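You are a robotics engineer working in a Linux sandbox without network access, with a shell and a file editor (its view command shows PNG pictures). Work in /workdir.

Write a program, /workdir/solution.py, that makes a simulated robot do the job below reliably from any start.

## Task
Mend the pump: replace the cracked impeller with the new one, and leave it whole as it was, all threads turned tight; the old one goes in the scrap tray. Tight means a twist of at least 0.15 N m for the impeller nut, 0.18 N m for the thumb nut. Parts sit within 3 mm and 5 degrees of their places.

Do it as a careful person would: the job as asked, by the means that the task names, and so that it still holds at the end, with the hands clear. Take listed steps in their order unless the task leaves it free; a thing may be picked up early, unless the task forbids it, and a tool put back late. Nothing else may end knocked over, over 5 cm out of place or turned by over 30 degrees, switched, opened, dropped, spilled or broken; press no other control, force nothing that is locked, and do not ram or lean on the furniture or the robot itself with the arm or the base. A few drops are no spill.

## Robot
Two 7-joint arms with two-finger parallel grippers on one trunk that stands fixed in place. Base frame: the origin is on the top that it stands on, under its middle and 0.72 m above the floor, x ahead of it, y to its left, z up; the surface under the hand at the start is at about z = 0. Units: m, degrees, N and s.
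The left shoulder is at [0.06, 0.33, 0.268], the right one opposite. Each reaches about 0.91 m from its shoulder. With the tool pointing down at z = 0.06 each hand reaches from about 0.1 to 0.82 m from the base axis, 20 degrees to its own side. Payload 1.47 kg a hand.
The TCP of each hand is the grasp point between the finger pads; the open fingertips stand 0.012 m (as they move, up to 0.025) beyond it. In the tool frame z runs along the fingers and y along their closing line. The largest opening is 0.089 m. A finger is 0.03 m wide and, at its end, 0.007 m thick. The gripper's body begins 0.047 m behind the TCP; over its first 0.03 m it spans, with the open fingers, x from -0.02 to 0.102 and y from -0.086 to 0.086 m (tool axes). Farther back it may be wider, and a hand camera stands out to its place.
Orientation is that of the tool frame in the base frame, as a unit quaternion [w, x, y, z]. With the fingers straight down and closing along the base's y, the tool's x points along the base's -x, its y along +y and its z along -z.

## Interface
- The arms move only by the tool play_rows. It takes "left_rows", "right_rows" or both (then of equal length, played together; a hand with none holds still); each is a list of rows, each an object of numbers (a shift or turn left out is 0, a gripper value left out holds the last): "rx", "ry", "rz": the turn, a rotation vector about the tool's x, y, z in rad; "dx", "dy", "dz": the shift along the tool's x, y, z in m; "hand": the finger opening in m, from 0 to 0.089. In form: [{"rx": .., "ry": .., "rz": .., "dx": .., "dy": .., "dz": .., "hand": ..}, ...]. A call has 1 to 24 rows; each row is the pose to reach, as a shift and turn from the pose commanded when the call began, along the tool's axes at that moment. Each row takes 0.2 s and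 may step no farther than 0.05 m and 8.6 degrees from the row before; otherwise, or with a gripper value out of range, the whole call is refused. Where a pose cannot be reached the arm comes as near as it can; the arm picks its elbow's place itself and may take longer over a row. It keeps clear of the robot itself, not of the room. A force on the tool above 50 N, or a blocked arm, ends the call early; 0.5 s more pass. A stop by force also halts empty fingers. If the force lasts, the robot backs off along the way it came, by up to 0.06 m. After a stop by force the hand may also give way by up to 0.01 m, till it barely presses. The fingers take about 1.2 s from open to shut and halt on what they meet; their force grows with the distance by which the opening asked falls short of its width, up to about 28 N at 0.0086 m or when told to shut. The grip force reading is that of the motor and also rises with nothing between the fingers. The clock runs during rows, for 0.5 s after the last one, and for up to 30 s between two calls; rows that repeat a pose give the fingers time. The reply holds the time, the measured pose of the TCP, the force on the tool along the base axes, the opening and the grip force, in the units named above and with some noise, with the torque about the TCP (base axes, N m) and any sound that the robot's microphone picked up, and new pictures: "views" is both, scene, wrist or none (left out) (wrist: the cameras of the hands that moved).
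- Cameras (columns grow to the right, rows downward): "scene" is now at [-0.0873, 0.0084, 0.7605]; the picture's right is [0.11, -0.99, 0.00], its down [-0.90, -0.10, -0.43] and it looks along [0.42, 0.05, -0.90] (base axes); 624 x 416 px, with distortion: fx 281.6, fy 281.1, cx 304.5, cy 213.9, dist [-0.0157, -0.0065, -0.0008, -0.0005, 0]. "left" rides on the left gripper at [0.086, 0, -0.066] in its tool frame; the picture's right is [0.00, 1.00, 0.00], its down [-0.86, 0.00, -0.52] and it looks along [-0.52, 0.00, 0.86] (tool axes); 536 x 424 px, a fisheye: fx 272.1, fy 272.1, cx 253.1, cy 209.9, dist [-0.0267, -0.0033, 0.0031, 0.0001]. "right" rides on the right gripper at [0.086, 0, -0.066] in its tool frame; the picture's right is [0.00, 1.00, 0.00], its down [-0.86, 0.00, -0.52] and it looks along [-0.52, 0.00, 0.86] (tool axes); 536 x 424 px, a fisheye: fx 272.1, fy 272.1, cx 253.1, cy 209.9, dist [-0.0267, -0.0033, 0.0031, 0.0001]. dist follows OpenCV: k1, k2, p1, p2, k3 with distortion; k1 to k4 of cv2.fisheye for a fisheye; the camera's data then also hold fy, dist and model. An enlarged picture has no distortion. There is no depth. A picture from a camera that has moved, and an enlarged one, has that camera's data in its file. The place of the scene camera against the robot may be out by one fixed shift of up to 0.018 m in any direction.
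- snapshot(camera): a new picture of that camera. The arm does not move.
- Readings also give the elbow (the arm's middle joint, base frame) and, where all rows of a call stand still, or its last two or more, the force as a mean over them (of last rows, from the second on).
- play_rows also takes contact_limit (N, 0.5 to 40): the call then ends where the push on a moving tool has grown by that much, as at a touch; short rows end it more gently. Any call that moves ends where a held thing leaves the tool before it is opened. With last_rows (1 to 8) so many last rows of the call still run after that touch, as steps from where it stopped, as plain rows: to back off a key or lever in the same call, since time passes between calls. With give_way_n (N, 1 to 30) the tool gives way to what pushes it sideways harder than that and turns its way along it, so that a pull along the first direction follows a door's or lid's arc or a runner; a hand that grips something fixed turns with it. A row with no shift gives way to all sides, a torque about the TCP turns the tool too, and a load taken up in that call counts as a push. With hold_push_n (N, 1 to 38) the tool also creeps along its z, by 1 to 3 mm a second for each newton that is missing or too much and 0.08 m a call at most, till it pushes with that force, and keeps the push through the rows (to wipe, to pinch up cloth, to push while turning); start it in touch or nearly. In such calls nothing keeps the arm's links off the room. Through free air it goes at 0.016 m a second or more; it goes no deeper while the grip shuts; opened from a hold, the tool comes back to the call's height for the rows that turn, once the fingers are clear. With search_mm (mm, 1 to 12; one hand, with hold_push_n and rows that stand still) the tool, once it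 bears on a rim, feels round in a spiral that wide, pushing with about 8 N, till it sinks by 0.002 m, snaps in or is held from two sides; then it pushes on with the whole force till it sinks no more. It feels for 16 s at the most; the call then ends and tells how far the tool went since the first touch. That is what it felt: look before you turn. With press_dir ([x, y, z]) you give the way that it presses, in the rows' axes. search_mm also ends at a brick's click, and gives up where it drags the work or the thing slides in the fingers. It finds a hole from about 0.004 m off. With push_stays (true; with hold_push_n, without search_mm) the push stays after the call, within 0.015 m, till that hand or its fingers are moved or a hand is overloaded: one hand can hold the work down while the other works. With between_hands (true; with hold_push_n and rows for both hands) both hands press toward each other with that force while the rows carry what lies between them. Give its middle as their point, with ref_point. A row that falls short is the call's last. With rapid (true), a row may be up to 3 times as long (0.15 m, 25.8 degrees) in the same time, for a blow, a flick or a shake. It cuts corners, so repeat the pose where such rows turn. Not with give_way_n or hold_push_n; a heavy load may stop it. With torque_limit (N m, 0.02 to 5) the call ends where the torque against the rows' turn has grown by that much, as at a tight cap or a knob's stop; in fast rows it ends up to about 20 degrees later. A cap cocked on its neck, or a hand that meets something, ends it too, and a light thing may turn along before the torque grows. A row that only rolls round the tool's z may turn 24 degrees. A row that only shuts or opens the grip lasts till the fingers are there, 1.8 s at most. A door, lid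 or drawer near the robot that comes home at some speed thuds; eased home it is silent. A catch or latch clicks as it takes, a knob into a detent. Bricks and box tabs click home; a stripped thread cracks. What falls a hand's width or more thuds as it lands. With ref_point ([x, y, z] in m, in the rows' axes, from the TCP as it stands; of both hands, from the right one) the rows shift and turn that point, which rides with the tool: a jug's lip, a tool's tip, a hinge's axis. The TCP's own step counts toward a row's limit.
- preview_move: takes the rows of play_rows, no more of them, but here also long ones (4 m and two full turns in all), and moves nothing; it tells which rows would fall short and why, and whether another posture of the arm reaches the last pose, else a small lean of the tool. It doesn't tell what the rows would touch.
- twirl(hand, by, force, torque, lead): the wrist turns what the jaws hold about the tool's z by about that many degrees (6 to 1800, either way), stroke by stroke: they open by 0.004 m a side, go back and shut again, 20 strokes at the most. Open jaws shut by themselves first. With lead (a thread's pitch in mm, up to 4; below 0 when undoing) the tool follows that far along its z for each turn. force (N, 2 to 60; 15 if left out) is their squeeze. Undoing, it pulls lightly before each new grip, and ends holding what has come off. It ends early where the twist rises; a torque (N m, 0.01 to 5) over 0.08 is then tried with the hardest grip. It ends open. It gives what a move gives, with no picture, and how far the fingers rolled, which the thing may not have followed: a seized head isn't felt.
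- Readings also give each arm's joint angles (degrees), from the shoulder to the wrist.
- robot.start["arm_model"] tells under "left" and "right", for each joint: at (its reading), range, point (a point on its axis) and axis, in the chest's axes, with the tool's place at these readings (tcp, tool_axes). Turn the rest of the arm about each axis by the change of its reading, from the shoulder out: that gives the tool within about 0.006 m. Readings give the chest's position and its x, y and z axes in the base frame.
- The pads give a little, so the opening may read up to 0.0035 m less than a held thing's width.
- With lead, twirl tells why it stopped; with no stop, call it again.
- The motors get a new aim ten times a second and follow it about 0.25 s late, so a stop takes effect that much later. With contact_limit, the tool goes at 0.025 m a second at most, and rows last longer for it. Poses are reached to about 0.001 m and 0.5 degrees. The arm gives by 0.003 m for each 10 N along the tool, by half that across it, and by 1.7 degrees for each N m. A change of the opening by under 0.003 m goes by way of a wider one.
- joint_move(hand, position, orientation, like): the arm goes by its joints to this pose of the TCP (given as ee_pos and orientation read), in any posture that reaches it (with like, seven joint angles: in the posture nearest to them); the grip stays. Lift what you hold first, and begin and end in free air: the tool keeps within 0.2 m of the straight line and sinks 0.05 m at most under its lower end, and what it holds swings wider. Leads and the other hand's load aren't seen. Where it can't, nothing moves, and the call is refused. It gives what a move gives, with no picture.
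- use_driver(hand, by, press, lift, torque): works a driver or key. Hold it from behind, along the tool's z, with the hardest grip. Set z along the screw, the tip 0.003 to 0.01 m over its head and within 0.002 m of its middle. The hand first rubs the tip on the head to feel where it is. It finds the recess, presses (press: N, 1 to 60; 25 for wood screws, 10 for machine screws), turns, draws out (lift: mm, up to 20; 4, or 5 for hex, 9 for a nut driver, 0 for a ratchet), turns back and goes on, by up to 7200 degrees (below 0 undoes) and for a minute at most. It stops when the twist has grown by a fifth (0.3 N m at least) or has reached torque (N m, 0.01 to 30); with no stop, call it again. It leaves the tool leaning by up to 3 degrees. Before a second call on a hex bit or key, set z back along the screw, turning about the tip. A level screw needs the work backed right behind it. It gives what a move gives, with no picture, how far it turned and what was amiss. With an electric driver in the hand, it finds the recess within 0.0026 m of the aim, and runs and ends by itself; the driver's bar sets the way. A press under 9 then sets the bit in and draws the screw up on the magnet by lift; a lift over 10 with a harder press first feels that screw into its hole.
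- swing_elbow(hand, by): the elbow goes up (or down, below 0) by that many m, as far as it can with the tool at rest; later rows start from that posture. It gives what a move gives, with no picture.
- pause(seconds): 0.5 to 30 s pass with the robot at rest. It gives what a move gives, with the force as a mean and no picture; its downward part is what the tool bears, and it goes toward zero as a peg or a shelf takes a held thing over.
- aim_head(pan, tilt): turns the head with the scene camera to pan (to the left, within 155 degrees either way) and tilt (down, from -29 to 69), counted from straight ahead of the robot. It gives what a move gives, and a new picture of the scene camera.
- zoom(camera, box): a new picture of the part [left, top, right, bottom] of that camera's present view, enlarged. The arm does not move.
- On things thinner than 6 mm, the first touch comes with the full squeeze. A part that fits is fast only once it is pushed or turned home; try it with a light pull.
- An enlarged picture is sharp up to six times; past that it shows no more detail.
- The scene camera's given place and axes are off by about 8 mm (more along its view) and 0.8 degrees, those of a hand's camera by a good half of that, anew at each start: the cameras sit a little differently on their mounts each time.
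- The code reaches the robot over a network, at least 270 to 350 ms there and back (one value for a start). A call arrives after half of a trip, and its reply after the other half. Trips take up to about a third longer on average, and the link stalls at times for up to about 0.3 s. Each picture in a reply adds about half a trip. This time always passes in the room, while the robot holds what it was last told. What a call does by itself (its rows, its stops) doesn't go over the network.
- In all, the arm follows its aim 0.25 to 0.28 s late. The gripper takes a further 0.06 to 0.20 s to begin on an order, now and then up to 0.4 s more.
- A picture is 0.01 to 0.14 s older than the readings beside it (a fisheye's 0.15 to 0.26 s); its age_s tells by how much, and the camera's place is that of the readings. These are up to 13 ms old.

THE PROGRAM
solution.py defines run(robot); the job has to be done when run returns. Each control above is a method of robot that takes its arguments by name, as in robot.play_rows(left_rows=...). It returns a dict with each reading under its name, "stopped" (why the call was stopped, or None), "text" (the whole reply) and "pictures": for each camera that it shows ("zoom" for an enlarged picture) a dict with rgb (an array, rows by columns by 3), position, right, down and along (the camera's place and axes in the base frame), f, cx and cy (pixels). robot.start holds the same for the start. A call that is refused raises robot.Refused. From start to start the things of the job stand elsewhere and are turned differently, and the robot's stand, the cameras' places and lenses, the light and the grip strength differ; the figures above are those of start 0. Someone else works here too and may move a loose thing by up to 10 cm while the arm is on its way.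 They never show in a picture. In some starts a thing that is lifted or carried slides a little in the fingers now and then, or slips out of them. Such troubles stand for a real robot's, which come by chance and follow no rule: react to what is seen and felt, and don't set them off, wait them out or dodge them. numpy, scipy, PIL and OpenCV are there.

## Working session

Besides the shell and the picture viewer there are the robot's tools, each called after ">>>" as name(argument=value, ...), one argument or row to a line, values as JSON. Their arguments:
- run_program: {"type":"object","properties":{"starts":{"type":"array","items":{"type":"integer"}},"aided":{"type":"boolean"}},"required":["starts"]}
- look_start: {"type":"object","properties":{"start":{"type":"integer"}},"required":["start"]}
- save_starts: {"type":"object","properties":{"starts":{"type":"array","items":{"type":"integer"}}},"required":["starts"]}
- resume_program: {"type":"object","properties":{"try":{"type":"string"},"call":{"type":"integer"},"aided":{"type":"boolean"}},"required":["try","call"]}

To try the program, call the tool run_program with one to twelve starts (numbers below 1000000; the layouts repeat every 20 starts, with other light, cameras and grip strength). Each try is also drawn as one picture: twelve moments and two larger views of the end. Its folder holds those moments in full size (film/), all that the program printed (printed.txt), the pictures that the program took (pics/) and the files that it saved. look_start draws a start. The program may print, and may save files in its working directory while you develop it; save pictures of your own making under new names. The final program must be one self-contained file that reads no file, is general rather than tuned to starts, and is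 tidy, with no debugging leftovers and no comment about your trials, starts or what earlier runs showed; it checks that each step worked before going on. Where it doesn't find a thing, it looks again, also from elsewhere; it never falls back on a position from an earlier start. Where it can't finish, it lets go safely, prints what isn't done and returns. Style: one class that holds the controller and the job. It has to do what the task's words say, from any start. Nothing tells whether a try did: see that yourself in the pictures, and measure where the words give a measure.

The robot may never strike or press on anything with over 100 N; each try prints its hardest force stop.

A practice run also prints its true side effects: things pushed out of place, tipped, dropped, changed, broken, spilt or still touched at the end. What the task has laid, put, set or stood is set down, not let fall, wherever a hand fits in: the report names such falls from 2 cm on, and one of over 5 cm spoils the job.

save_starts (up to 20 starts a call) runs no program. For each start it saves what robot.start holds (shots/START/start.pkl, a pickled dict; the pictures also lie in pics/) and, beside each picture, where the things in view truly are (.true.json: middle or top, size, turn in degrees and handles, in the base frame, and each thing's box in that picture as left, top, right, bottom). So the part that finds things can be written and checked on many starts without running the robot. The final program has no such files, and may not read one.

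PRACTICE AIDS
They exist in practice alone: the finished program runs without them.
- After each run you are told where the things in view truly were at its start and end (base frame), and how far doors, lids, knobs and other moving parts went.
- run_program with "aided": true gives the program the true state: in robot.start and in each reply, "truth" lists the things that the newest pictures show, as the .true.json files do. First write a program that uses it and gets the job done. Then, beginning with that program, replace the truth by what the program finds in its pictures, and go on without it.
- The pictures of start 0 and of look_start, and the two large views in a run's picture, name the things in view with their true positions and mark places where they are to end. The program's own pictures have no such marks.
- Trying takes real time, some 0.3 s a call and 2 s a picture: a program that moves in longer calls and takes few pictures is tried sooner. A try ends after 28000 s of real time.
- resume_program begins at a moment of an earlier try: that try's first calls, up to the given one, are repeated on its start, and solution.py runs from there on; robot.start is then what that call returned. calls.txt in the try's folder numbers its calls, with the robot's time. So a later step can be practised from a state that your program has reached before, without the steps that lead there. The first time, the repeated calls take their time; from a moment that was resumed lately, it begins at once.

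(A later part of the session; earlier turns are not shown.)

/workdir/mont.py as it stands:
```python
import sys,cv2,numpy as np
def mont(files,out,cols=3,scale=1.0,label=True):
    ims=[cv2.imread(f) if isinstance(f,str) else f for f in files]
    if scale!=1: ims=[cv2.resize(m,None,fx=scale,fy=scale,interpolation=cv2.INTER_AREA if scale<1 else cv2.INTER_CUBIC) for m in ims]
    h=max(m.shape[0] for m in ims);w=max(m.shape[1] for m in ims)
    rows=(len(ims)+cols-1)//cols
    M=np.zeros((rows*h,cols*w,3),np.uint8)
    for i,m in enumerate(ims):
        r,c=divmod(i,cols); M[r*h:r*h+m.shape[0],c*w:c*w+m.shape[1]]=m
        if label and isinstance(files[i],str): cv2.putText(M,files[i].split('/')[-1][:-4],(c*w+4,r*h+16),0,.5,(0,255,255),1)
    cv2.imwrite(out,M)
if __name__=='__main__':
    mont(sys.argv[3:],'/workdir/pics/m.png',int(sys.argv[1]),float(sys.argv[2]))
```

View /workdir/runs/036_start808/film.png

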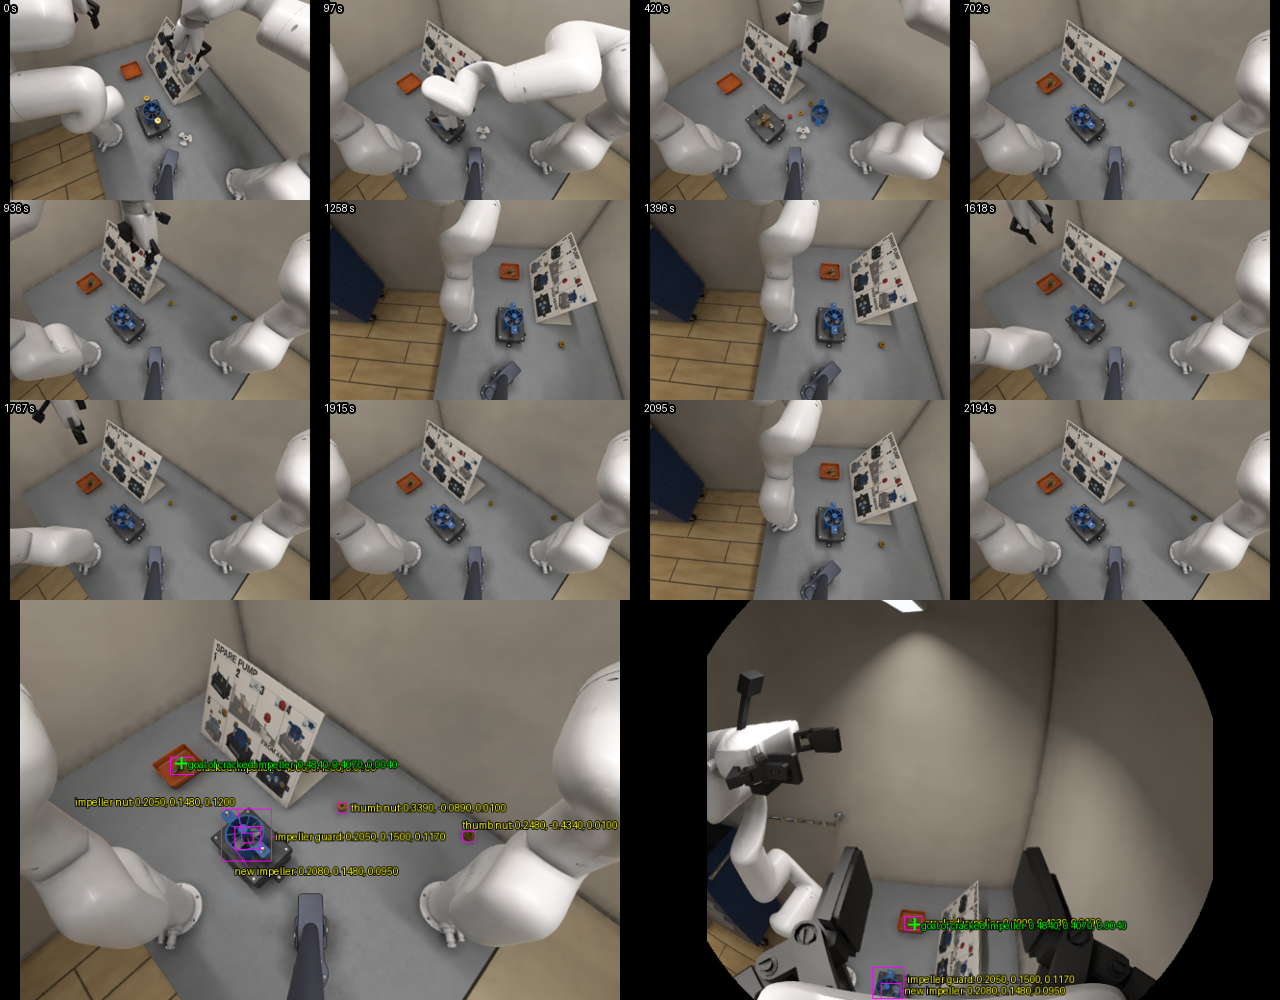

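```bash
cd /workdir; sed -n 1,70p src/d_class.py; sed -n 304,535p src/d_class.py; cat src/_head.py
```

```text
def link_angles(reach, z):
    """Leans of upper arm and forearm from the upright that put the tool, pointing down, there."""
    wrist = np.array([z + WRIST_ABOVE - SHOULDER_Z, reach - WRIST_BEHIND])
    span = np.linalg.norm(wrist)
    cosines = (span**2 + LINKS**2 - LINKS[::-1]**2) / (2 * span * LINKS)
    return heading_of(wrist) + np.degrees(np.arccos(np.clip(cosines, -1, 1))) * [-1, 1]


def tool_frame(yaw, tilt=0):
    """Tool axes with the fingers down and the camera's side toward the heading yaw, then tilted so that it rises."""
    return turned([0, 0, yaw]) * [1, -1, -1] @ turned([0, tilt, 0])


def straightened(pose, tilt):
    """The pose (x, y, z, yaw) of a hand that leans away, once it has swung its fingers in under its body."""
    return pose + np.array([*(0.13 * unit(max(-tilt, 0))[1] * unit(pose[3])), 0, 0])


def largest(mask):
    """The largest connected part of a mask."""
    labels = cv2.connectedComponents(mask)[1]
    return mask * (labels == 1 + np.bincount(labels.ravel(), minlength=2)[1:].argmax())


def depth_inside(mask):
    """How far each cell of the map is from the nearest one outside the mask."""
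    return cv2.distanceTransform(mask.astype(np.uint8), cv2.DIST_L2, 5) * CELL


def cells(x, y):
    """Indices of the map's cells at those places."""
    return tuple(np.clip(np.rint((value - origin) / CELL).astype(int), 0, size - 1)
                 for value, origin, size in zip((x, y), GRID[0, 0], GRID.shape))


def bench_top(bare, pump, tray):
    """The cells well within the bench's rim. It runs square to the pump, past the tray, where the bare top ends."""
    seen = largest(cv2.morphologyEx(bare.astype(np.uint8), cv2.MORPH_OPEN, disc(2))) > 0
    inside = np.ones_like(bare)
    for heading in pump[3] + np.arange(0, 360, 90):
        depths = (GRID[..., :2] - pump[:2]) @ unit(heading)
        least = 0 if tray is None else max(depths[cells(*tray[:2])] + 0.16, 0)
        counts, edges = np.histogram(depths[seen], np.arange(least, 2, 0.01))
        inside &= depths < edges[np.argmax(counts < 5)] - 0.028
    return inside


def unseen_heights(unseen):
    """How tall the unseen cells of the bench may be."""
    labels = cv2.connectedComponents(cv2.morphologyEx(unseen, cv2.MORPH_OPEN, disc(3)))[1]
    wide = cv2.morphologyEx(unseen, cv2.MORPH_OPEN, disc(10)) * labels
    return unseen * np.where(cv2.dilate(np.isin(labels, wide[wide > 0]).astype(np.uint8), disc(4)), TALL, LOW)


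def leaflet_heights(heights, pump):
    """A long straight front of tall cells beside the pump is the foot of the leaflet, which leans back from there."""
    places, across, tall = GRID[..., :2], unit(pump[3] + 90), heights == TALL
    nearer = places - 0.01 * np.sign((places - pump[:2]) @ across)[..., None] * across
    front = places[tall & (heights[cells(*np.moveaxis(nearer, -1, 0))] < TALL)]
    headings = pump[3] + np.r_[60:121, 240:301]
    depths = (front - pump[:2]) @ unit(headings)
    lines = np.abs(depths.T - np.arange(0.04, 0.5, CELL)[:, None, None]) < 0.008
    line = np.unravel_index(lines.sum(-1).argmax(), lines.shape[:2])
    if lines[line].sum() < 90:
        return np.zeros_like(heights)
    back, aside = ((places - front[lines[line]].mean(0)) @ unit(headings[line[1]] + turn) for turn in (0, 90))
    leaflet = tall & (back > -0.02) & (back < 0.17) & (np.abs(aside) < 0.3)
    return leaflet * (0.025 * np.ceil(back / 0.012) + 0.055).clip(0.055, TALL)


    # Long moves

    def wrist_yaw(self, place, yaw=None, period=360):
        """The like of yaw that is nearest to the middle of the wrist's range at that place."""
        outward = heading_of(place[:2] - self.base)
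        return outward if yaw is None else outward + wrap(yaw - outward, period)

    def joint_move(self, hand, position, axes, joints):
        mirror = -np.sign(BASES[hand][1])
        reply = self.command("joint_move", hand=hand, position=np.asarray(position).tolist(),
                             orientation=np.roll(Rotation.from_matrix(axes).as_quat(), 1).tolist(),
                             like=(joints * np.array([mirror, 1, mirror, 1, mirror, 1, mirror])).tolist())
        return reply["stopped"]

    def swing_to(self, pose):
        outward = self.wrist_yaw(pose)
        upper, fore = link_angles(apart(pose, self.base), pose[2]) - LINK_BENDS
        stopped = self.joint_move(self.hand, pose[:3], tool_frame(pose[3]),
                                  [outward, upper, 0, fore - upper, 0, 180 - fore, outward - pose[3]])
        self.raised.discard(self.hand)
        self.aim, self.yaw = np.array(pose[:3]), pose[3]
        if stopped:
            self.note_stop()
        self.check_hold(stopped)
        if stopped:
            raise RuntimeError(stopped)

    def ready_pose(self):
        inward = -50 * np.sign(self.base[1])
        return np.array([*(self.base + 0.38 * unit(inward)), 0.42, inward])

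    def raise_arms(self):
        """Stand both arms upright, out of each other's way and of the head's view."""
        if self.hand and self.hand not in self.raised:
            self.travel(self.ready_pose())
        for hand in sorted(set(BASES) - self.raised, key=lambda h: abs(self.reading[h + "_ee_pos"][1])):
            inward = -50 * np.sign(BASES[hand][1])
            stopped = self.joint_move(hand, [*(BASES[hand] + 0.28 * unit(inward)), 0.985],
                                      tool_frame(inward, 90), [inward, 0, 0, 10, 0, 80, 0])
            if stopped:
                raise RuntimeError(stopped)
            self.raised.add(hand)

    def use(self, hand):
        """Work with this arm from now on, with the other one raised."""
        if hand != self.hand:
            self.raise_arms()
            self.hand = hand
        if hand in self.raised:
            self.swing_to(self.ready_pose())

    def between(self, start, goal, shares):
        """Poses (x, y, z, yaw) at those shares of the way that the joints take from one pose to another."""
        ends = [[self.wrist_yaw(pose), *link_angles(apart(pose, self.base), pose[2]), pose[3]]
                for pose in (start, goal)]
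        way = ends[0] + np.outer(shares, np.subtract(ends[1], ends[0]))
        up, out = unit(way[:, 1:3]) @ LINKS
        places = self.base + ((out + WRIST_BEHIND) * unit(way[:, 0])).T
        return np.column_stack([places, up + SHOULDER_Z - WRIST_ABOVE, way[:, 3]])

    def route(self, start, goal):
        """The stops on the lowest way between two poses that keeps clear of everything; none if there is no way."""
        routes, rooms = [[start, goal]], []
        for height, shares, yaw in itertools.product(np.arange(min(start[2], goal[2]) + 0.01, 0.48, 0.02),
                                                     ((0.35, 0.65), (0, 0.65), (0.35, 1), (0, 1), (0, 0.5, 1)),
                                                     (None, start[3], goal[3])):
            stops = self.between(start, goal, shares)
            # A middle stop leads round the mast.
            stops[1:-1, 0] += 0.09 * (stops[1:-1, 0] < 0.2)
            stops[:, 2] = np.maximum(stops[:, 2], height)
            outward = np.array([self.wrist_yaw(stop) for stop in stops])
            stops[:, 3] = np.clip(stops[:, 3] if yaw is None else yaw, outward - WRIST_LIMIT, outward + WRIST_LIMIT)
            routes.append([start, *stops, goal])
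        for stops in routes:
            legs = [self.between(a, b, np.linspace(0, 1, 20)) for a, b in zip(stops, stops[1:])]
            rooms.append(min(self.clearance(np.concatenate(legs)).min(), 0.02))
            if rooms[-1] == 0.02:
                break
        if max(rooms) < min(0, *self.clearance([start, goal])) - 0.003:
            return []
        return routes[np.argmax(np.greater(rooms, max(rooms) - 0.004))]

    def travel(self, goal):
        """Go to a pose (x, y, z, yaw), if need be by way of the ready pose, and only if a way leads back to that."""
        self.use(self.hand)
        self.map_obstacles()
        start, goal, ready = np.array([*self.aim, self.yaw]), np.array(goal, float), self.ready_pose()
        way_in = self.route(ready, goal)
        if not way_in:
            raise LookupError("no clear way there is known")
        way_out = [np.array([*start[:2], ready[2], start[3]])]
        for stop in self.route(start, goal) or (self.route(start, ready) or way_out) + way_in:
            if np.abs(stop - [*self.aim, self.yaw]).max() > 1e-4:
                self.swing_to(stop)

    def travel_over(self, pose, leeway=0.0):
        """Go to the pose, or as little above it and beside it as there is room for; tells whether that was possible."""
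        self.map_obstacles()
        steps = np.arange(-leeway, leeway + 0.01, 0.02)
        for shift in sorted(itertools.product(steps, steps), key=np.linalg.norm):
            place = np.add(pose[:2], shift)
            reach = np.clip(apart(place, self.base), *REACH)
            place = self.base + reach * unit(self.wrist_yaw(place))
            goal = np.array([*place, max(pose[2], OVER_PARTS + 0.02), pose[3]])
            goal[2] = self.free_height(goal, 0.008)
            if self.clearance(goal)[0] > 0.003 and abs(goal[3] - self.wrist_yaw(goal)) < WRIST_LIMIT + 8:
                try:
                    self.travel(goal)
                except LookupError:
                    break
                return True
        return False

    # The room for the hand

    def map_room(self):
        """Enter in the map for good what does not move: the leaflet and whatever is beyond the bench's rim."""
        self.fixed = WALL * ~bench_top(self.bare, self.guard.seat, self.tray.pose)
        self.map_obstacles()
        self.fixed += leaflet_heights(self.heights, self.guard.seat)

    def map_obstacles(self, target=None):
        """For each level of height, work out how far each cell is from anything taller.

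        A target is left out; and since the hand feels its way down to it, the pump is then drawn tightly.
        """
        heights = np.zeros(GRID.shape[:2])
        known = np.zeros_like(self.bare)

        def add(middle, heading, half, radius, top, explains=0.0, wall=1):
            local = np.abs((GRID[..., :2] - middle) @ turned([0, 0, heading])[:2, :2])
            distance = np.linalg.norm(np.maximum(local - half, 0), axis=-1) - radius
            inside = (distance <= 0) & (distance > -wall)
            heights[inside] = np.maximum(heights[inside], top)
            known[distance <= explains] = True

        for base in BASES.values():
            add(base, 0, 0, 0.07, 0.19, 0.08)
        add((0, 0), 0, 0, 0.05, 0.06, 0.03)
        add((-0.015, 0), 0, (0.08, 0.015), 0.008, 0.11, 0.03)
        if self.guard.pose is not None:
            pump = self.guard.seat[:2], self.guard.seat[3]
            add(*pump, (0.08, 0.06), 0.002, PUMP_TOP, 0.045)
            add(*pump, (0.09, 0), 0.012, 0.015)
            add(*pump, (0, 0.07), 0.012, 0.015)
            if target is None:
                add(*pump, (STUD_OFFSET, 0), 0.016, 0.16)
                add(*pump, 0, 0.046, 0.16)
            for nut in self.thumb_nuts:
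                add(nut.seat[:2], 0, 0, 0.009, 0.156)
        for thing in self.things:
            if thing.where in AT_REST and thing.pose is not None:
                hidden = thing.radius + (0.03 if thing is self.tray else 0.015)
                self.bare[apart(GRID, thing.pose) < hidden] = True
                top = 0 if thing is target else thing.pose[2] + thing.height
                if thing is self.guard:
                    add(thing.pose[:2], 0, 0, 0.013, top)
                    top -= 0.019
                    add(thing.pose[:2], thing.pose[3], (STUD_OFFSET, 0), 0.016, top)
                add(thing.pose[:2], 0, 0, thing.radius, top, *((0.04, 0.025) if thing is self.tray else ()))
        known = largest(cv2.morphologyEx((known | self.bare).astype(np.uint8), cv2.MORPH_OPEN, disc(2)))
        unseen = (cv2.morphologyEx(known, cv2.MORPH_CLOSE, disc(2)) == 0) & (self.fixed < WALL)
        heights[unseen] = unseen_heights(unseen.astype(np.uint8))[unseen]
        heights = np.where(self.fixed, np.maximum(self.fixed, heights * ~unseen), heights)
        self.heights, self.levels = heights, np.unique(heights)
        self.room = np.array([depth_inside(heights <= level) for level in self.levels])
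        self.elbow_room = depth_inside((heights < WALL) | NO_WALL)

    def clearance(self, poses, tilt=0, hand=None, opening=None):
        """The sideways room left round the hand, its arm and its load at each pose (x, y, z, yaw)."""
        poses, opening = np.atleast_2d(poses), opening or max(self.gap, OPEN)
        up, back = unit(tilt)
        discs = HAND_DISCS + [(0, side * (opening / 2 + y), z, radius)
                              for side in (1, -1) for y, z, radius in FINGER_DISCS]
        if tilt > 0:
            discs += [(-way * back, y, z + way * up, radius) for way, y, z, radius in TILTED_DISCS]
        else:
            discs = [(x * up - z * back, y, z * up + (x + radius) * back, radius) for x, y, z, radius in discs]
        part = self.held
        if part and part.askew:
            discs += [(*(tool_frame(0, angle) @ part.middle - [0, 0, 1.1 * part.extent]), 1.1 * part.extent)
                      for angle in (0, tilt)]
        elif part:
            discs.append((0, 0, -part.depth, part.radius))
            if part is self.guard:
                discs += [(*(side * STUD_OFFSET * unit(part.turn)), -0.035, 0.018) for side in (1, -1)]
        discs = np.array(discs)
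        places, yaws = poses[:, :1] + 1j * poses[:, 1:2], np.exp(1j * np.radians(poses[:, 3:]))
        wrists, base = places - WRIST_ABOVE * back * yaws, complex(*BASES[hand or self.hand])
        outward = np.exp(1j * np.angle(wrists - base))
        spots = np.hstack([places + yaws * (discs[:, :2] @ [1, 1j]), wrists + outward * (ARM_DISCS[:, :2] @ [1, 1j])])
        discs = np.vstack([discs, ARM_DISCS - [0, 0, 0.21 * (1 - up), 0]])
        level = np.maximum(np.searchsorted(self.levels, poses[:, 2:3] + discs[:, 2] - 0.006) - 1, 0)
        rooms = self.room[(level, *cells(spots.real, spots.imag))] - discs[:, 3]
        # The arm keeps clear of the head's mast by itself.
        from_mast = np.abs(spots - spots.real.clip(-0.08, 0)) - 0.02 - discs[:, 3]
        # A folded arm's elbow stands out behind its base, or behind the hand if that is tilted.
        reach = np.abs(wrists - base)
        elbows = base - (0.26 * yaws * (reach < 0.31) if tilt > 0 else outward * np.maximum(0.41 - reach, 0))
        from_walls = self.elbow_room[cells(elbows.real, elbows.imag)] - 0.085
        unstretched = 5 * (0.647 - np.hypot(reach - WRIST_BEHIND, poses[:, 2:3] + WRIST_ABOVE * up - SHOULDER_Z))
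        return np.hstack([rooms, from_mast[:, :-len(ARM_DISCS)], from_walls, unstretched]).min(1)

    def free_height(self, pose, room):
        """The lowest height from the pose's upward at which the hand has that room, or else the most."""
        poses = pose + np.outer(np.arange(0, 0.25, 0.005), [0, 0, 1, 0])
        return poses[np.argmax(np.minimum(self.clearance(poses), room)), 2]

    def roomiest_yaw(self, place, z, yaws=None):
        """The yaw, of those given or of all, that leaves the hand most room at the place, and that room."""
        outward = self.wrist_yaw(place)
        turns = np.arange(-WRIST_RANGE, WRIST_RANGE + 1, 10) if yaws is None else wrap(np.subtract(yaws, outward))
        rooms = self.clearance([[*place[:2], z, outward + turn] for turn in turns], opening=OPEN)
        rooms -= np.abs(turns) > WRIST_LIMIT + 1
        best = np.argmax(np.minimum(rooms, 0.04) - 5e-5 * np.abs(turns))
        return outward + turns[best], rooms[best]

    def turn_range(self, z):
        """The lowest and the highest yaw to which the hand can turn at the height z under its present place."""
        ends = []
        for way in (-1, 1):
            turns = way * np.arange(10, WRIST_RANGE + 11 - way * (self.yaw - self.wrist_yaw(self.aim)), 10)
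            rows = [{"dz": float(self.aim[2] - z), "rz": float(-np.radians(turn))} for turn in (0, *turns)]
            short = re.search(r"fall short: row (\d+)",
                              self.command("preview_move", **{self.hand + "_rows": rows[:24]})["text"])
            free = self.clearance([[*self.aim, self.yaw + turn] for turn in turns]) > 0.01
            count = min(int(short.group(1)) - 2 if short else 23, np.argmin([*free, False]))
            ends.append(self.yaw + way * 10 * max(count - 1, 0))
        if ends[1] - ends[0] < 60:
            raise RuntimeError("there is no room to turn the hand")
        return ends

"""Mend the pump: swap its cracked impeller for the new one and put the old one in the scrap tray."""
import itertools
import re
from types import SimpleNamespace

import cv2
import numpy as np
from scipy.optimize import least_squares, minimize
from scipy.spatial.transform import Rotation

# The robot. Lengths are in m and angles in degrees.
BASES = {"left": np.array([0.06, 0.33]), "right": np.array([0.06, -0.33])}
SHOULDER_Z, WRIST_ABOVE, WRIST_BEHIND = 0.268, 0.2465, 0.076
LINKS, LINK_BENDS = np.array([0.2977, 0.3512]), np.array([10.16, -12.75])
REACH = (0.212, 0.7)
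WRIST_RANGE, WRIST_LIMIT = 150, 165
# Tilts of the hand that stand a fallen part up, and those that lean it away from something close behind it.
TILTS, LEANS_AWAY = (70, 60, 50), (0, -15, -28)
SHUT, OPEN, WIDE, WIDEST = 0.002, 0.045, 0.07, 0.089
CAMERA_PLACE = np.array([0.086, 0, -0.066])
CAMERA_AXES = np.array([[0, 1, 0], [-0.856, 0, -0.517], [-0.517, 0, 0.856]])
# Upright cylinders that hold the hand and the forearm: x, y, height of the underside over the TCP, radius.
HAND_DISCS = [(0, 0.055, 0.047, 0.026), (0, -0.055, 0.047, 0.026), (0.005, 0, 0.047, 0.026), (0.05, 0, 0.047, 0.022),
              (0.086, 0, 0.047, 0.025), (0, 0, 0.077, 0.05), (0, 0, 0.12, 0.065), (0, 0, 0.22, 0.065)]
ARM_DISCS = np.array([(-0.076, 0.05, 0.19, 0.055), (-0.076, -0.05, 0.19, 0.055), (-0.16, 0, 0.25, 0.07)])
# The same for a finger, without x and with y counted from its pad.
FINGER_DISCS = [(-0.0025, -0.025, 0.016), (0.0125, 0.015, 0.02)]
# The same for a hand that tilts and goes down to the bench, with the distance back along the tool for x.
TILTED_DISCS = [(-0.01, 0, -0.1, 0.035), (0.048, 0.025, -0.116, 0.032), (0.048, -0.025, -0.116, 0.032),
                (0.106, 0, -0.116, 0.045), (0.17, 0, -0.118, 0.048), (0.223, 0, -0.118, 0.05), (0.266, 0, -0.12, 0.05),
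                (0.255, 0, -0.077, 0.07), (0.234, 0.065, -0.04, 0.055), (0.234, -0.065, -0.04, 0.055)]

# The parts: finger gap on it, TCP's depth over its foot, height, height of the face that places it,
# radius of its footprint and of all of it, width of its coloured patch, rise of its foot as it first
# meets its shaft or stud, the least share of its outline that a picture has to show and how much too low
# that may seem, its symmetry, and the turn from one square grip on it to the next (0 where it is round).
SHAPES = {
    "thumb nut": dict(width=0.027, depth=0.027, height=0.019, face=0.019, radius=0.015, extent=0.018,
                      patch=0.031, entry=0.008, match=0.5, sink=0.0033, period=1, grips=0),
    "cap nut": dict(width=0.024, depth=0.028, height=0.021, face=0.012, radius=0.014, extent=0.016,
                    patch=0.026, entry=0.007, match=0.5, sink=0.005, period=1, grips=0),
    "impeller": dict(width=0.023, depth=0.044, height=0.03, face=0.03, radius=0.038, extent=0.04,
                     patch=0.07, entry=0.04, match=0.4, sink=0.006, period=120, grips=60),
    "guard": dict(width=0.024, depth=0.094, height=0.087, face=0.067, radius=0.048, extent=0.075,
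                  patch=0.115, entry=0.023, match=0.35, sink=0.007, period=180, grips=180),
    "tray": dict(depth=0.11, height=0.03, radius=0.08, extent=0.085, patch=0.135, period=90, grips=0),
}
PUMP_TOP, STUD_OFFSET, STUD_NUT_TOP, GUARD_WALL, TRAY_FLOOR = 0.073, 0.063, 0.159, 0.043, 0.004
MOST_TURNS, SEATED_TWIST, MOST_TWIST = 13, 0.08, 0.4
OVER_PARTS = 0.09
ON_PUMP, AT_REST = ("pump", "loose"), ("pump", "bench", "unsure")
TRIES = 12

# The map of the bench, and the heights taken for a narrow and a wide unseen patch and for what is beyond the rim.
CELL = 0.005
GRID = np.stack(np.meshgrid(np.arange(-0.4, 1, CELL), np.arange(-0.95, 0.95, CELL), [0], indexing="ij"), -1)[:, :, 0]
LOW, TALL, WALL = 0.04, 0.28, 9.0
# Close round the arms' bases and behind them, there is no wall beyond the rim.
NO_WALL = (GRID[..., 0] < 0.15) | (np.linalg.norm(np.abs(GRID[..., :2]) - BASES["left"], axis=-1) < 0.2)
```

```bash
cd /workdir; sed -n 1,4p runs/036_start808/calls.txt | cut -c1-200; awk 'NR>=272 && NR<=360' runs/036_start808/calls.txt | cut -c1-130
```

```text
1 3.4 s joint_move
2 7.2 s joint_move
3 9.3 s aim_head
4 12.0 s aim_head
272 654.4 s play_rows
273 658.6 s play_rows
274 659.7 s play_rows
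275 661.1 s play_rows
276 663.0 s play_rows
277 664.5 s joint_move
278 665.6 s joint_move
279 667.0 s pause
280 668.7 s play_rows
281 669.0 s snapshot
282 670.6 s play_rows
283 673.8 s joint_move
284 674.1 s snapshot
285 680.7 s joint_move
286 681.0 s snapshot
287 684.7 s joint_move
288 685.0 s snapshot
289 688.8 s joint_move
290 689.1 s snapshot
291 692.8 s joint_move
292 695.7 s joint_move
293 697.6 s aim_head
294 700.2 s aim_head
295 702.3 s aim_head
296 705.4 s joint_move
297 709.3 s joint_move
298 709.6 s snapshot
299 712.4 s joint_move
300 712.8 s snapshot
301 714.4 s joint_move
302 715.7 s joint_move
303 718.1 s joint_move
304 718.4 s snapshot
305 721.2 s joint_move
306 722.5 s joint_move
307 723.7 s joint_move
308 724.1 s snapshot
309 726.9 s joint_move
310 727.2 s snapshot
311 729.7 s joint_move
312 730.0 s snapshot
313 733.7 s joint_move
314 734.0 s snapshot
315 737.7 s joint_move
316 738.1 s snapshot
317 744.1 s joint_move
318 744.5 s snapshot
319 748.2 s joint_move
320 748.5 s snapshot
321 751.1 s joint_move
322 754.0 s joint_move
323 756.9 s joint_move
324 760.5 s joint_move
325 760.8 s snapshot
326 764.5 s joint_move
327 764.8 s snapshot
328 768.5 s joint_move
329 768.9 s snapshot
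330 772.7 s joint_move
331 773.0 s snapshot
332 776.7 s joint_move
333 777.1 s snapshot
334 783.1 s joint_move
335 783.5 s snapshot
336 787.2 s joint_move
337 787.5 s snapshot
338 791.3 s joint_move
339 791.6 s snapshot
340 792.4 s snapshot
341 796.0 s joint_move
342 798.9 s joint_move
343 801.8 s joint_move
344 805.6 s joint_move
345 806.0 s snapshot
346 810.1 s joint_move
347 813.0 s joint_move
348 815.9 s joint_move
349 819.5 s joint_move
350 819.8 s snapshot
351 823.5 s joint_move
352 823.8 s snapshot
353 827.5 s joint_move
354 827.9 s snapshot
355 831.5 s joint_move
356 834.4 s joint_move
357 836.3 s aim_head
358 839.0 s aim_head
359 841.0 s aim_head
360 844.1 s joint_move
```

```bash
cd /workdir; ls runs/036_start808/pics | grep png | sed -n '1,16p;40,75p' | tr '\n' ' '; echo; cat t37.py; cat t31.py; sed -n 865,1062p src/d_class.py
```

```text
000_left.png 000_right.png 000_scene.png 004_scene.png 005_scene.png 006_scene.png 010_zoom.png 011_zoom.png 014_zoom.png 015_zoom.png 017_zoom.png 018_zoom.png 021_zoom.png 022_zoom.png 024_zoom.png 025_zoom.png 1040_left.png 140_zoom.png 145_zoom.png 157_zoom.png 160_zoom.png 202_zoom.png 207_zoom.png 213_left.png 223_left.png 227_zoom.png 230_left.png 236_zoom.png 243_zoom.png 248_zoom.png 253_zoom.png 261_zoom.png 292_zoom.png 296_zoom.png 302_zoom.png 311_zoom.png 315_zoom.png 326_right.png 329_right.png 331_right.png 333_right.png 336_right.png 339_scene.png 340_scene.png 341_scene.png 344_right.png 346_right.png 350_right.png 354_right.png 356_right.png 358_right.png 360_right.png 
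from t31 import *
T=[]
for r,cut in (('030_start507',0),('030_start507',.3),('030_start519',0),('030_start519',.22),('030_start515',0),('030_start512',.33)):
    P,Q,V=first(r); pump=P.guard.seat; d=(S.GRID[...,:2]-pump[:2])@S.unit(pump[3])
    if cut: P.bare[np.abs(d-cut)<.02]=False
    P.map_room(); P.views=V
    for v in V:
        if v['camera']!='scene': P.note_bench(v)
    P.map_obstacles()
    for thing in (P.new,P.tray):
        seen=[p for v in V for p in P.candidates(v,thing) if thing is P.tray or S.three_bladed(p)]
        thing.where,thing.pose='bench',np.array([*seen[0].place[:2],0,0])
    P.map_room()
    for v in V: P.note_bench(v)
    T.append(img(P)); P.hand=P.helper; P.map_obstacles(P.tray); print(r,cut,P.tray.pose,P.roomiest_yaw(P.tray.pose,.11),P.roomiest_yaw(P.tray.pose,.048))
cv2.imwrite('pics/m.png',np.vstack([np.hstack(T[:3]),np.hstack(T[3:])]))
# first maps from views.pkl
from t17 import *
from t30 import img
def views(r):
    V=pickle.load(open('runs/%s/views.pkl'%r,'rb'))
    for v in V: v['tone']=S.tones(v)-v['ref']
    return V
def first(r):
    Q=load(last(r),S.PumpRepair); V=views(r); P=S.PumpRepair(Stub()); P.hand=P.worker=Q.worker; P.helper=Q.helper
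    P.set_pump(np.array([n.seat[:2] for n in Q.thumb_nuts]))
    for v in V:
        if v['camera']=='scene': P.note_bench(v)
    return P,Q,V
if __name__=='__main__':
    T=[]
    for r in sys.argv[1:]:
        P,Q,V=first(r); pump=P.guard.seat
        seen=S.largest(cv2.morphologyEx(P.bare.astype(np.uint8),cv2.MORPH_OPEN,S.disc(2)))>0
        for h in pump[3]+np.arange(0,360,90):
            d=(S.GRID[...,:2]-pump[:2])@S.unit(h); c,e=np.histogram(d[seen],np.arange(0,.8,.01))
            if abs(S.wrap(h-45))<10: print(r,round(h),c)
        P.map_room(); T+=[img(P),img(Q)]
    cv2.imwrite('pics/m.png',np.vstack([np.hstack(T[i:i+2]) for i in range(0,len(T),2)]))
    def grasp(self, part):
        """Go down round the upright part and shut the fingers on it."""
        part.askew = False
        turn = wrap(part.pose[3] - self.yaw, part.grips) if part.grips else 0
        self.move([*(part.pose[:2] - self.aim[:2]), 0], turn * (abs(turn) < 12), turn_pace=8,
                  grip=part.width + (0.016 if self.hand in self.mounts else 0.026))
        self.shut_on(part, part.pose[:3] + [0, 0, part.depth], 0.002)
        if abs(self.gap - part.width) > 0.004:
            raise RuntimeError(f"the fingers did not close squarely on the {part.name}")

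    def shut_on(self, part, tcp, slack):
        """Feel down till the tool is within slack of that place, and shut the fingers."""
        if self.lower(tcp[2]) and self.tcp[2] > tcp[2] + slack:
            self.hemmed_in = part
            raise RuntimeError(f"the fingers met something on their way to the {part.name}")
        self.centre(tcp[:2])
        self.move(grip=0)
        if self.gap < SHUT:
            raise RuntimeError(f"the fingers did not close on the {part.name}")

    def take(self, part):
        """Note that the part is in the hand, and lift it clear."""
        part.where, part.turn = "hand", part.pose[3] - self.yaw
        self.back_off(least=max(OVER_PARTS + part.depth - self.aim[2], 0.02))

    def draw_out(self, part):
        """Pull the gripped part up by feel, giving way wherever it binds."""
        top = self.aim[2] + 0.03
        for _ in range(4):
            if not self.lift(top - self.aim[2], pace=0.005, contact_limit=14):
                return
            self.give_way(self.feel())
        raise RuntimeError(f"the {part.name} does not come off")

    def pick_up(self, part, hand):
        """Get the part into this hand; where only the other hand gets at it, that one passes it by way of the bench."""
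        for _ in range(2):
            self.lay_down(shared=self.hand != hand)
            if part.where in ON_PUMP:
                self.take_off(part, hand)
            else:
                self.visit(part, hand)
                self.grasp(part)
                self.take(part)
            if self.hand == hand:
                return
        raise RuntimeError(f"the {hand} hand cannot get at the {part.name}")

    def askew_grips(self, part, foot, axis):
        """Ways to grip a part that lies askew, the best first: the pose, the hand's tilt and the fingers' opening."""
        lean = lean_of(axis)
        along, above, sides, opening, leeway = part.depth - 0.016, 0.016, [0], part.width + 0.018, 90
        if part.shape == "impeller" and lean > 60:
            along, above, opening = 0.0095, 0.005, WIDEST
        elif part is self.guard and lean > 108:
            # It is taken by its wall, no farther in than a finger gets past the upper rim.
            along = np.interp(lean, (108, 148), (-0.008, 0.026))
            above, sides, opening, leeway = 0.008, [GUARD_WALL, -GUARD_WALL], 0.03, 25
        elif part is self.guard and lean > 40:
            along, leeway = 0.088, 12
        middle = foot + along * axis + [0, 0, above]
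        middle[2] = max(middle[2], 0.028 + PUMP_TOP * (foot[2] + part.height / 2 * axis[2] > PUMP_TOP))
        ways = np.array(list(itertools.product(self.wrist_yaw(middle) + np.arange(-WRIST_LIMIT, WRIST_LIMIT + 1, 3),
                                               np.linspace(-0.009, 0.009, 5), sides, (0, 0.006))))
        aside = np.abs(wrap(ways[:, 0] - heading_of(axis))) * (15 < lean < 165)
        across = np.minimum(aside, 180 - aside)
        poses = np.array([[*(middle + turned([0, 0, way[0]]) @ way[1:]), way[0]] for way in ways])
        costs = 1e-5 * aside + 5e-5 * across + (across > leeway) + 0.3 * np.hypot(ways[:, 1], ways[:, 3])
        for spot in self.bad_spots:
            costs += 0.006 * (np.abs(poses - spot) < [0.006, 0.006, 0.01, 8]).all(1)
        grips = []
        for tilt in LEANS_AWAY:
            leaning = poses - [0, 0, 1e-4 * tilt, 0]
            leaning[:, :2] -= 1.5e-4 * tilt * unit(poses[:, 3]).T
            rooms = self.clearance(leaning, tilt, opening=opening)
            wrists = leaning[:, :2] - WRIST_ABOVE * unit(tilt)[1] * unit(poses[:, 3]).T
            for places in (leaning[:, :2], wrists):
                reach = apart(places, self.base)
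                rooms -= (reach < REACH[0]) | (reach > REACH[1] + 0.001 * tilt)
            # A hand that leans away as it grips can turn an upturned part the farther over.
            gain = -1e-4 if lean > 120 and part is not self.guard else 1.5e-4
            merits = np.minimum(rooms, 0.006) + 0.01 * np.minimum(rooms, 0.03) + gain * tilt - costs
            for sector in np.array_split(np.arange(len(ways)), 6):
                best = sector[merits[sector].argmax()]
                grips.append((merits[best], leaning[best], tilt, opening))
        return [grip[1:] for grip in sorted(grips, key=lambda grip: -grip[0]) if grip[0] > -0.03]

    def reach_for(self, part, foot, axis):
        """Bring a hand over a part that lies askew, ready for the best grip that it can get to; gives that pose."""
        for _ in self.hands_for(foot, self.worker):
            self.map_obstacles(part)
            for pose, tilt, opening in self.askew_grips(part, foot, axis):
                ready = straightened(pose + [0, 0, 0.03 + part.extent, 0], tilt)
                if self.travel_over(ready):
                    self.bad_spots.append(pose)
                    if self.move([*(pose[:2] - self.aim[:2]), 0], tilt=tilt, grip=opening, contact_limit=10):
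                        raise RuntimeError(f"the hand met something on its way to the {part.name}")
                    return pose
        self.hemmed_in = part
        raise RuntimeError(f"the {part.name} lies where no hand fits in")

    def rescue(self, part, foot, axes):
        """Pick up a part that lies askew or on the pump, and set it on the bench as upright as the wrist can."""
        axis, lean = axes[:, 2], lean_of(axes[:, 2])
        pose = self.reach_for(part, foot, axis)
        self.shut_on(part, pose[:3], 0.006)
        self.bad_spots.pop()
        frame = tool_frame(self.yaw, self.tilt)
        part.askew, part.middle = lean > 15 or self.tilt != 0, (foot + part.height / 2 * axis - self.tcp) @ frame
        ahead, aside, down = axis @ frame
        part.pose = np.array([*foot, self.yaw - heading_of([ahead, aside]) if part.askew else heading_of(axes[:, 0])])
        self.draw_out(part)
        self.take(part)
        wanted = 90 + heading_of([ahead, down])
        if self.hand != self.worker or abs(aside) > 0.5 or not (part.askew and -35 < wanted < 220):
            tilts = [0]
        else:
            tilts = np.unique(np.minimum(wanted, TILTS))
        self.lay_down(self.hand != self.worker, tilts)

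    def free_spot(self, shared, tilt):
        """The best pose at which to set the held part down, and its merit; both arms reach a shared spot."""
        part, places = self.held, GRID[::4, ::4, :2].reshape(-1, 2)
        own, other = (apart(places, self.base * [1, side]) for side in (1, -1))
        if tilt:
            places = places[((places[:, 0] > 0.05) | (own < 0.3)) & (own > 0.23) & (own < 0.64) & (other > 0.2)]
        else:
            places = places[(places[:, 0] > 0.15) & (np.minimum(own, other) > 0.27) & (own < 0.6)
                            & (other < (0.62 if shared else 2))]
        z = 0.08 + part.extent if tilt else part.depth
        poses = np.array([[*place, z, self.wrist_yaw(place) + side * turn]
                          for place in places for turn in range(60 if tilt else 0, 151, 15) for side in (1, -1)
                          if tilt or shared or not part.askew or abs(wrap(side * turn + part.turn)) < 130])
        rooms = self.clearance(poses, tilt)
        costs = 1e-5 * np.abs(poses[:, 3] - self.yaw) + 0.08 * apart(poses, self.aim)
        if tilt:
            wrists = poses[:, :2] - WRIST_ABOVE * unit(tilt)[1] * unit(poses[:, 3]).T
            rooms[np.abs(apart(wrists, self.base) - 0.42) > 0.16] = -1
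            costs += 0.1 * np.maximum(0.08 - wrists[:, 0], 0) + 0.002 * (TILTS[0] - tilt)
            # The part may roll a little as it comes to stand.
            leeway = np.minimum(self.room[0][cells(*poses[:, :2].T)] - 0.05, apart(poses, self.base) - 0.23)
            costs += 0.5 * np.maximum(part.extent - leeway, 0)
        elif part.askew and not shared:
            # The next grip has to be along the part's axis.
            rooms = np.minimum(rooms, self.clearance(poses + [0, 0, 0, part.turn]))
        elif part is self.guard:
            # Its ears are not to overhang anything.
            for side in (STUD_OFFSET, -STUD_OFFSET):
                ears = poses[:, :2].T + side * unit(poses[:, 3] + part.turn)
                rooms = np.minimum(rooms, self.room[0][cells(*ears)] - 0.015)
        if shared:
            partner = self.helper if self.hand == self.worker else self.worker
            rooms = np.minimum(rooms, self.clearance(poses, hand=partner) - 0.008)
        on_the_way = np.linspace([*self.aim, self.yaw], poses * [1, 1, 0, 1] + [0, 0, self.aim[2], 0], 6)[1:]
        costs += 0.02 * (np.min([self.clearance(stops) for stops in on_the_way], 0) < -0.02)
        for spot in self.bad_spots:
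            costs += 0.03 * (apart(poses, spot) < 0.05)
        merits = np.interp(rooms, (-0.006 if tilt else -0.03, 0.003, 0.015, 0.025, 0.045),
                           (-1, 0, 0.035, 0.045, 0.049), left=-np.inf) - costs
        return poses[merits.argmax()], merits.max()

    def lay_down(self, shared=False, tilts=(0,)):
        """Set the held part, if there is one, on a free spot, with the hand at one of these tilts."""
        if not self.held:
            return
        self.map_obstacles()
        spot, merit, tilt = max(((*self.free_spot(shared, tilt), tilt) for tilt in tilts), key=lambda way: way[1])
        if merit == -np.inf:
            raise RuntimeError("there is no free spot on the bench")
        self.bad_spots.append(spot)
        self.travel(spot + [0, 0, 0 if tilt else OVER_PARTS, 0])
        self.move(tilt=tilt)
        self.set_down(spot[:2], 0)
        self.bad_spots.pop()

    def set_down(self, place, floor):
        part = self.held
        self.move([*(place - self.aim[:2]), 0])
        # Low down it goes slowly, as the fingertips may meet the bench before the part does.
        touched = self.lower(floor + 0.032, 4) or self.lower(floor + 0.015, 4, 0.002)
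        if not touched or self.tcp[2] > floor + part.depth + (0.035 if part.askew else 0.014):
            self.bare[apart(GRID, place) < 0.03] = False
            raise RuntimeError(f"the {part.name} did not come down on a free surface")
        part.where, part.pose = "unsure" if part.askew else "bench", np.array([*place, floor, self.yaw + part.turn])
        opening = min(self.gap + 0.018, WIDEST)
        if self.gap < 0.012:
            # One finger is inside the guard.
            self.move(-0.035 * self.tool_axes()[:, 2], grip=opening, pace=0.005, contact_limit=10)
        self.lift(0.06, grip=opening)
        if part.askew:
            self.back_off()
            return
        pose = self.locate(part, part.pose, 0.012, 20)
        if pose is None:
            raise RuntimeError(f"the {part.name} is not seen standing where it was set down")
        part.pose = pose

    def over_seat(self, part, hand):
```

```bash
cd /workdir; python3 mont.py 3 1 runs/036_start808/pics/{339_scene,341_scene,358_right,360_right}.png $(ls runs/036_start808/pics/*_right.png | awk -F/ '{n=$4+0; if(n>360 && n<=375) print $0}' | head -5); ls runs/036_start808/pics/ | grep -E "^3[67].*png" | tr '\n' ' '; cat runs/036_start808/pics/339_scene.json | tr -d ' \n'; cat t17.py t30.py
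```

```text
360_right.png 362_right.png 365_right.png 367_right.png 372_left.png 374_left.png 376_left.png 378_left.png {"position":[-0.1099,-0.0596,0.7642],"right":[-0.7656,-0.6433,0.0],"down":[-0.5675,0.6754,-0.471],"along":[0.303,-0.3606,-0.8821],"f":313.8,"cx":304.5,"cy":213.9,"fy":313.2,"dist":[-0.0157,-0.0065,-0.0008,-0.0005,0],"model":"radial","age_s":0.027}from stub import *
import glob,json
from PIL import Image
np.set_printoptions(precision=3,suppress=True,linewidth=200)
def last(r): return sorted(glob.glob('runs/%s/state*'%r),key=lambda f:int(f.split('_')[-1][:-4]))[-1]
def pic(r,n):
    c=json.load(open(f'runs/{r}/pics/{n}.json')); c['rgb']=np.array(Image.open(f'runs/{r}/pics/{n}.png').convert('RGB')); c['position']=np.array(c['position']); return c
def wide(P,r,n):
    cam=n.split('_')[1]; P.reading['right_elbow']=[.06,-.33,.55]; P.reading['left_elbow']=[.06,.33,.55]
    return P.wide_view({'pictures':{cam:pic(r,n)}},cam)
if __name__=='__main__':
    P=load(last('019_start114'),S.PumpRepair); n=P.thumb_nuts[0]; P.map_obstacles(n)
    for h in ('right','left'):
        P.hand=h
        for t in (0,-18,-28):
            P.map_obstacles(n); pose,room=P.tight_grip(np.array([.088,-.042,.028]),None,t); P.map_obstacles(); g=pose+[0,0,.048,0]; g[2]=P.free_height(g,.008); print(h,t,pose,room,g[2],P.clearance(g))
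    P=load(last('019_start115'),S.PumpRepair); P.map_obstacles(); T=[]
    for k in ('296','301','305','219'):
        v=wide(P,'019_start115',k+'_right'); print(k,[p.place for p in S.patches(v,'orange',.025,.135)],v['tone'][150,255],v['tone'][215,205]); T.append(S.coloured(v['tone'],'orange')*255)
    cv2.imwrite('pics/m.png',np.hstack(T).astype(np.uint8)[::2,::2])
# rebuild the first map from a run's pictures: args run pumpx pumpy heading
from t17 import *
import os
def build(r,px,py,hd,hand=True):
    P=S.PumpRepair(Stub()); ks=sorted(os.path.basename(f)[:-4] for f in glob.glob('runs/%s/pics/0[0-4]*.png'%r) if '/000_' not in f and 'zoom' not in f)
    sc=[k for k in ks if 'scene' in k][:3]; hv=[k for k in ks if 'scene' not in k][:3]
    P.views=[P.note_bench(wide(P,r,k)) for k in sc]
    st=[s for s in map(S.pump_in,P.views) if s is not None][-1]; mid=st.mean(0)
    P.helper,P.worker=sorted(S.BASES,key=lambda h:S.apart(mid,S.BASES[h])); P.hand=P.worker
    studs=np.array([px,py])+np.outer([1,-1],.063*S.unit(hd)); P.set_pump(studs[np.argsort(S.apart(studs,S.BASES[P.worker]))])
    P.bare[:]=False
    for v in P.views: v['position']=v['position']+[*(studs.mean(0)-mid),0]; P.note_bench(v)
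    P.map_room()
    if hand: P.views=[P.note_bench(wide(P,r,k)) for k in hv]+P.views
    P.map_obstacles(); return P
def img(P):
    P.map_obstacles(); H=np.minimum(P.heights,.33)
    im=cv2.applyColorMap((H/.33*255).astype(np.uint8)[::-1,::-1],2); im[P.bare[::-1,::-1]]=im[P.bare[::-1,::-1]]*.7+70; return im
if __name__=='__main__':
    P=build(sys.argv[1],*map(float,sys.argv[2:]))
    for v in P.views: print(v['camera'],[(p.place.round(3).tolist(),round(float(p.on_bench),2),P.fixed[S.cells(*p.place[:2])]) for p in S.patches(v,'orange',.025,.135)])
    T=[cv2.resize(img(P),(624,416),interpolation=0)]
    for v in P.views[3:]:
        im=v['rgb'][...,::-1].copy(); m=S.coloured(cv2.GaussianBlur(v['tone'],(0,0),1),'bench'); im[m]=im[m]*.6+[0,100,0]; T.append(im)
    cv2.imwrite('pics/m.png',np.vstack([np.hstack(T[:2]),np.hstack(T[2:4])]))
```

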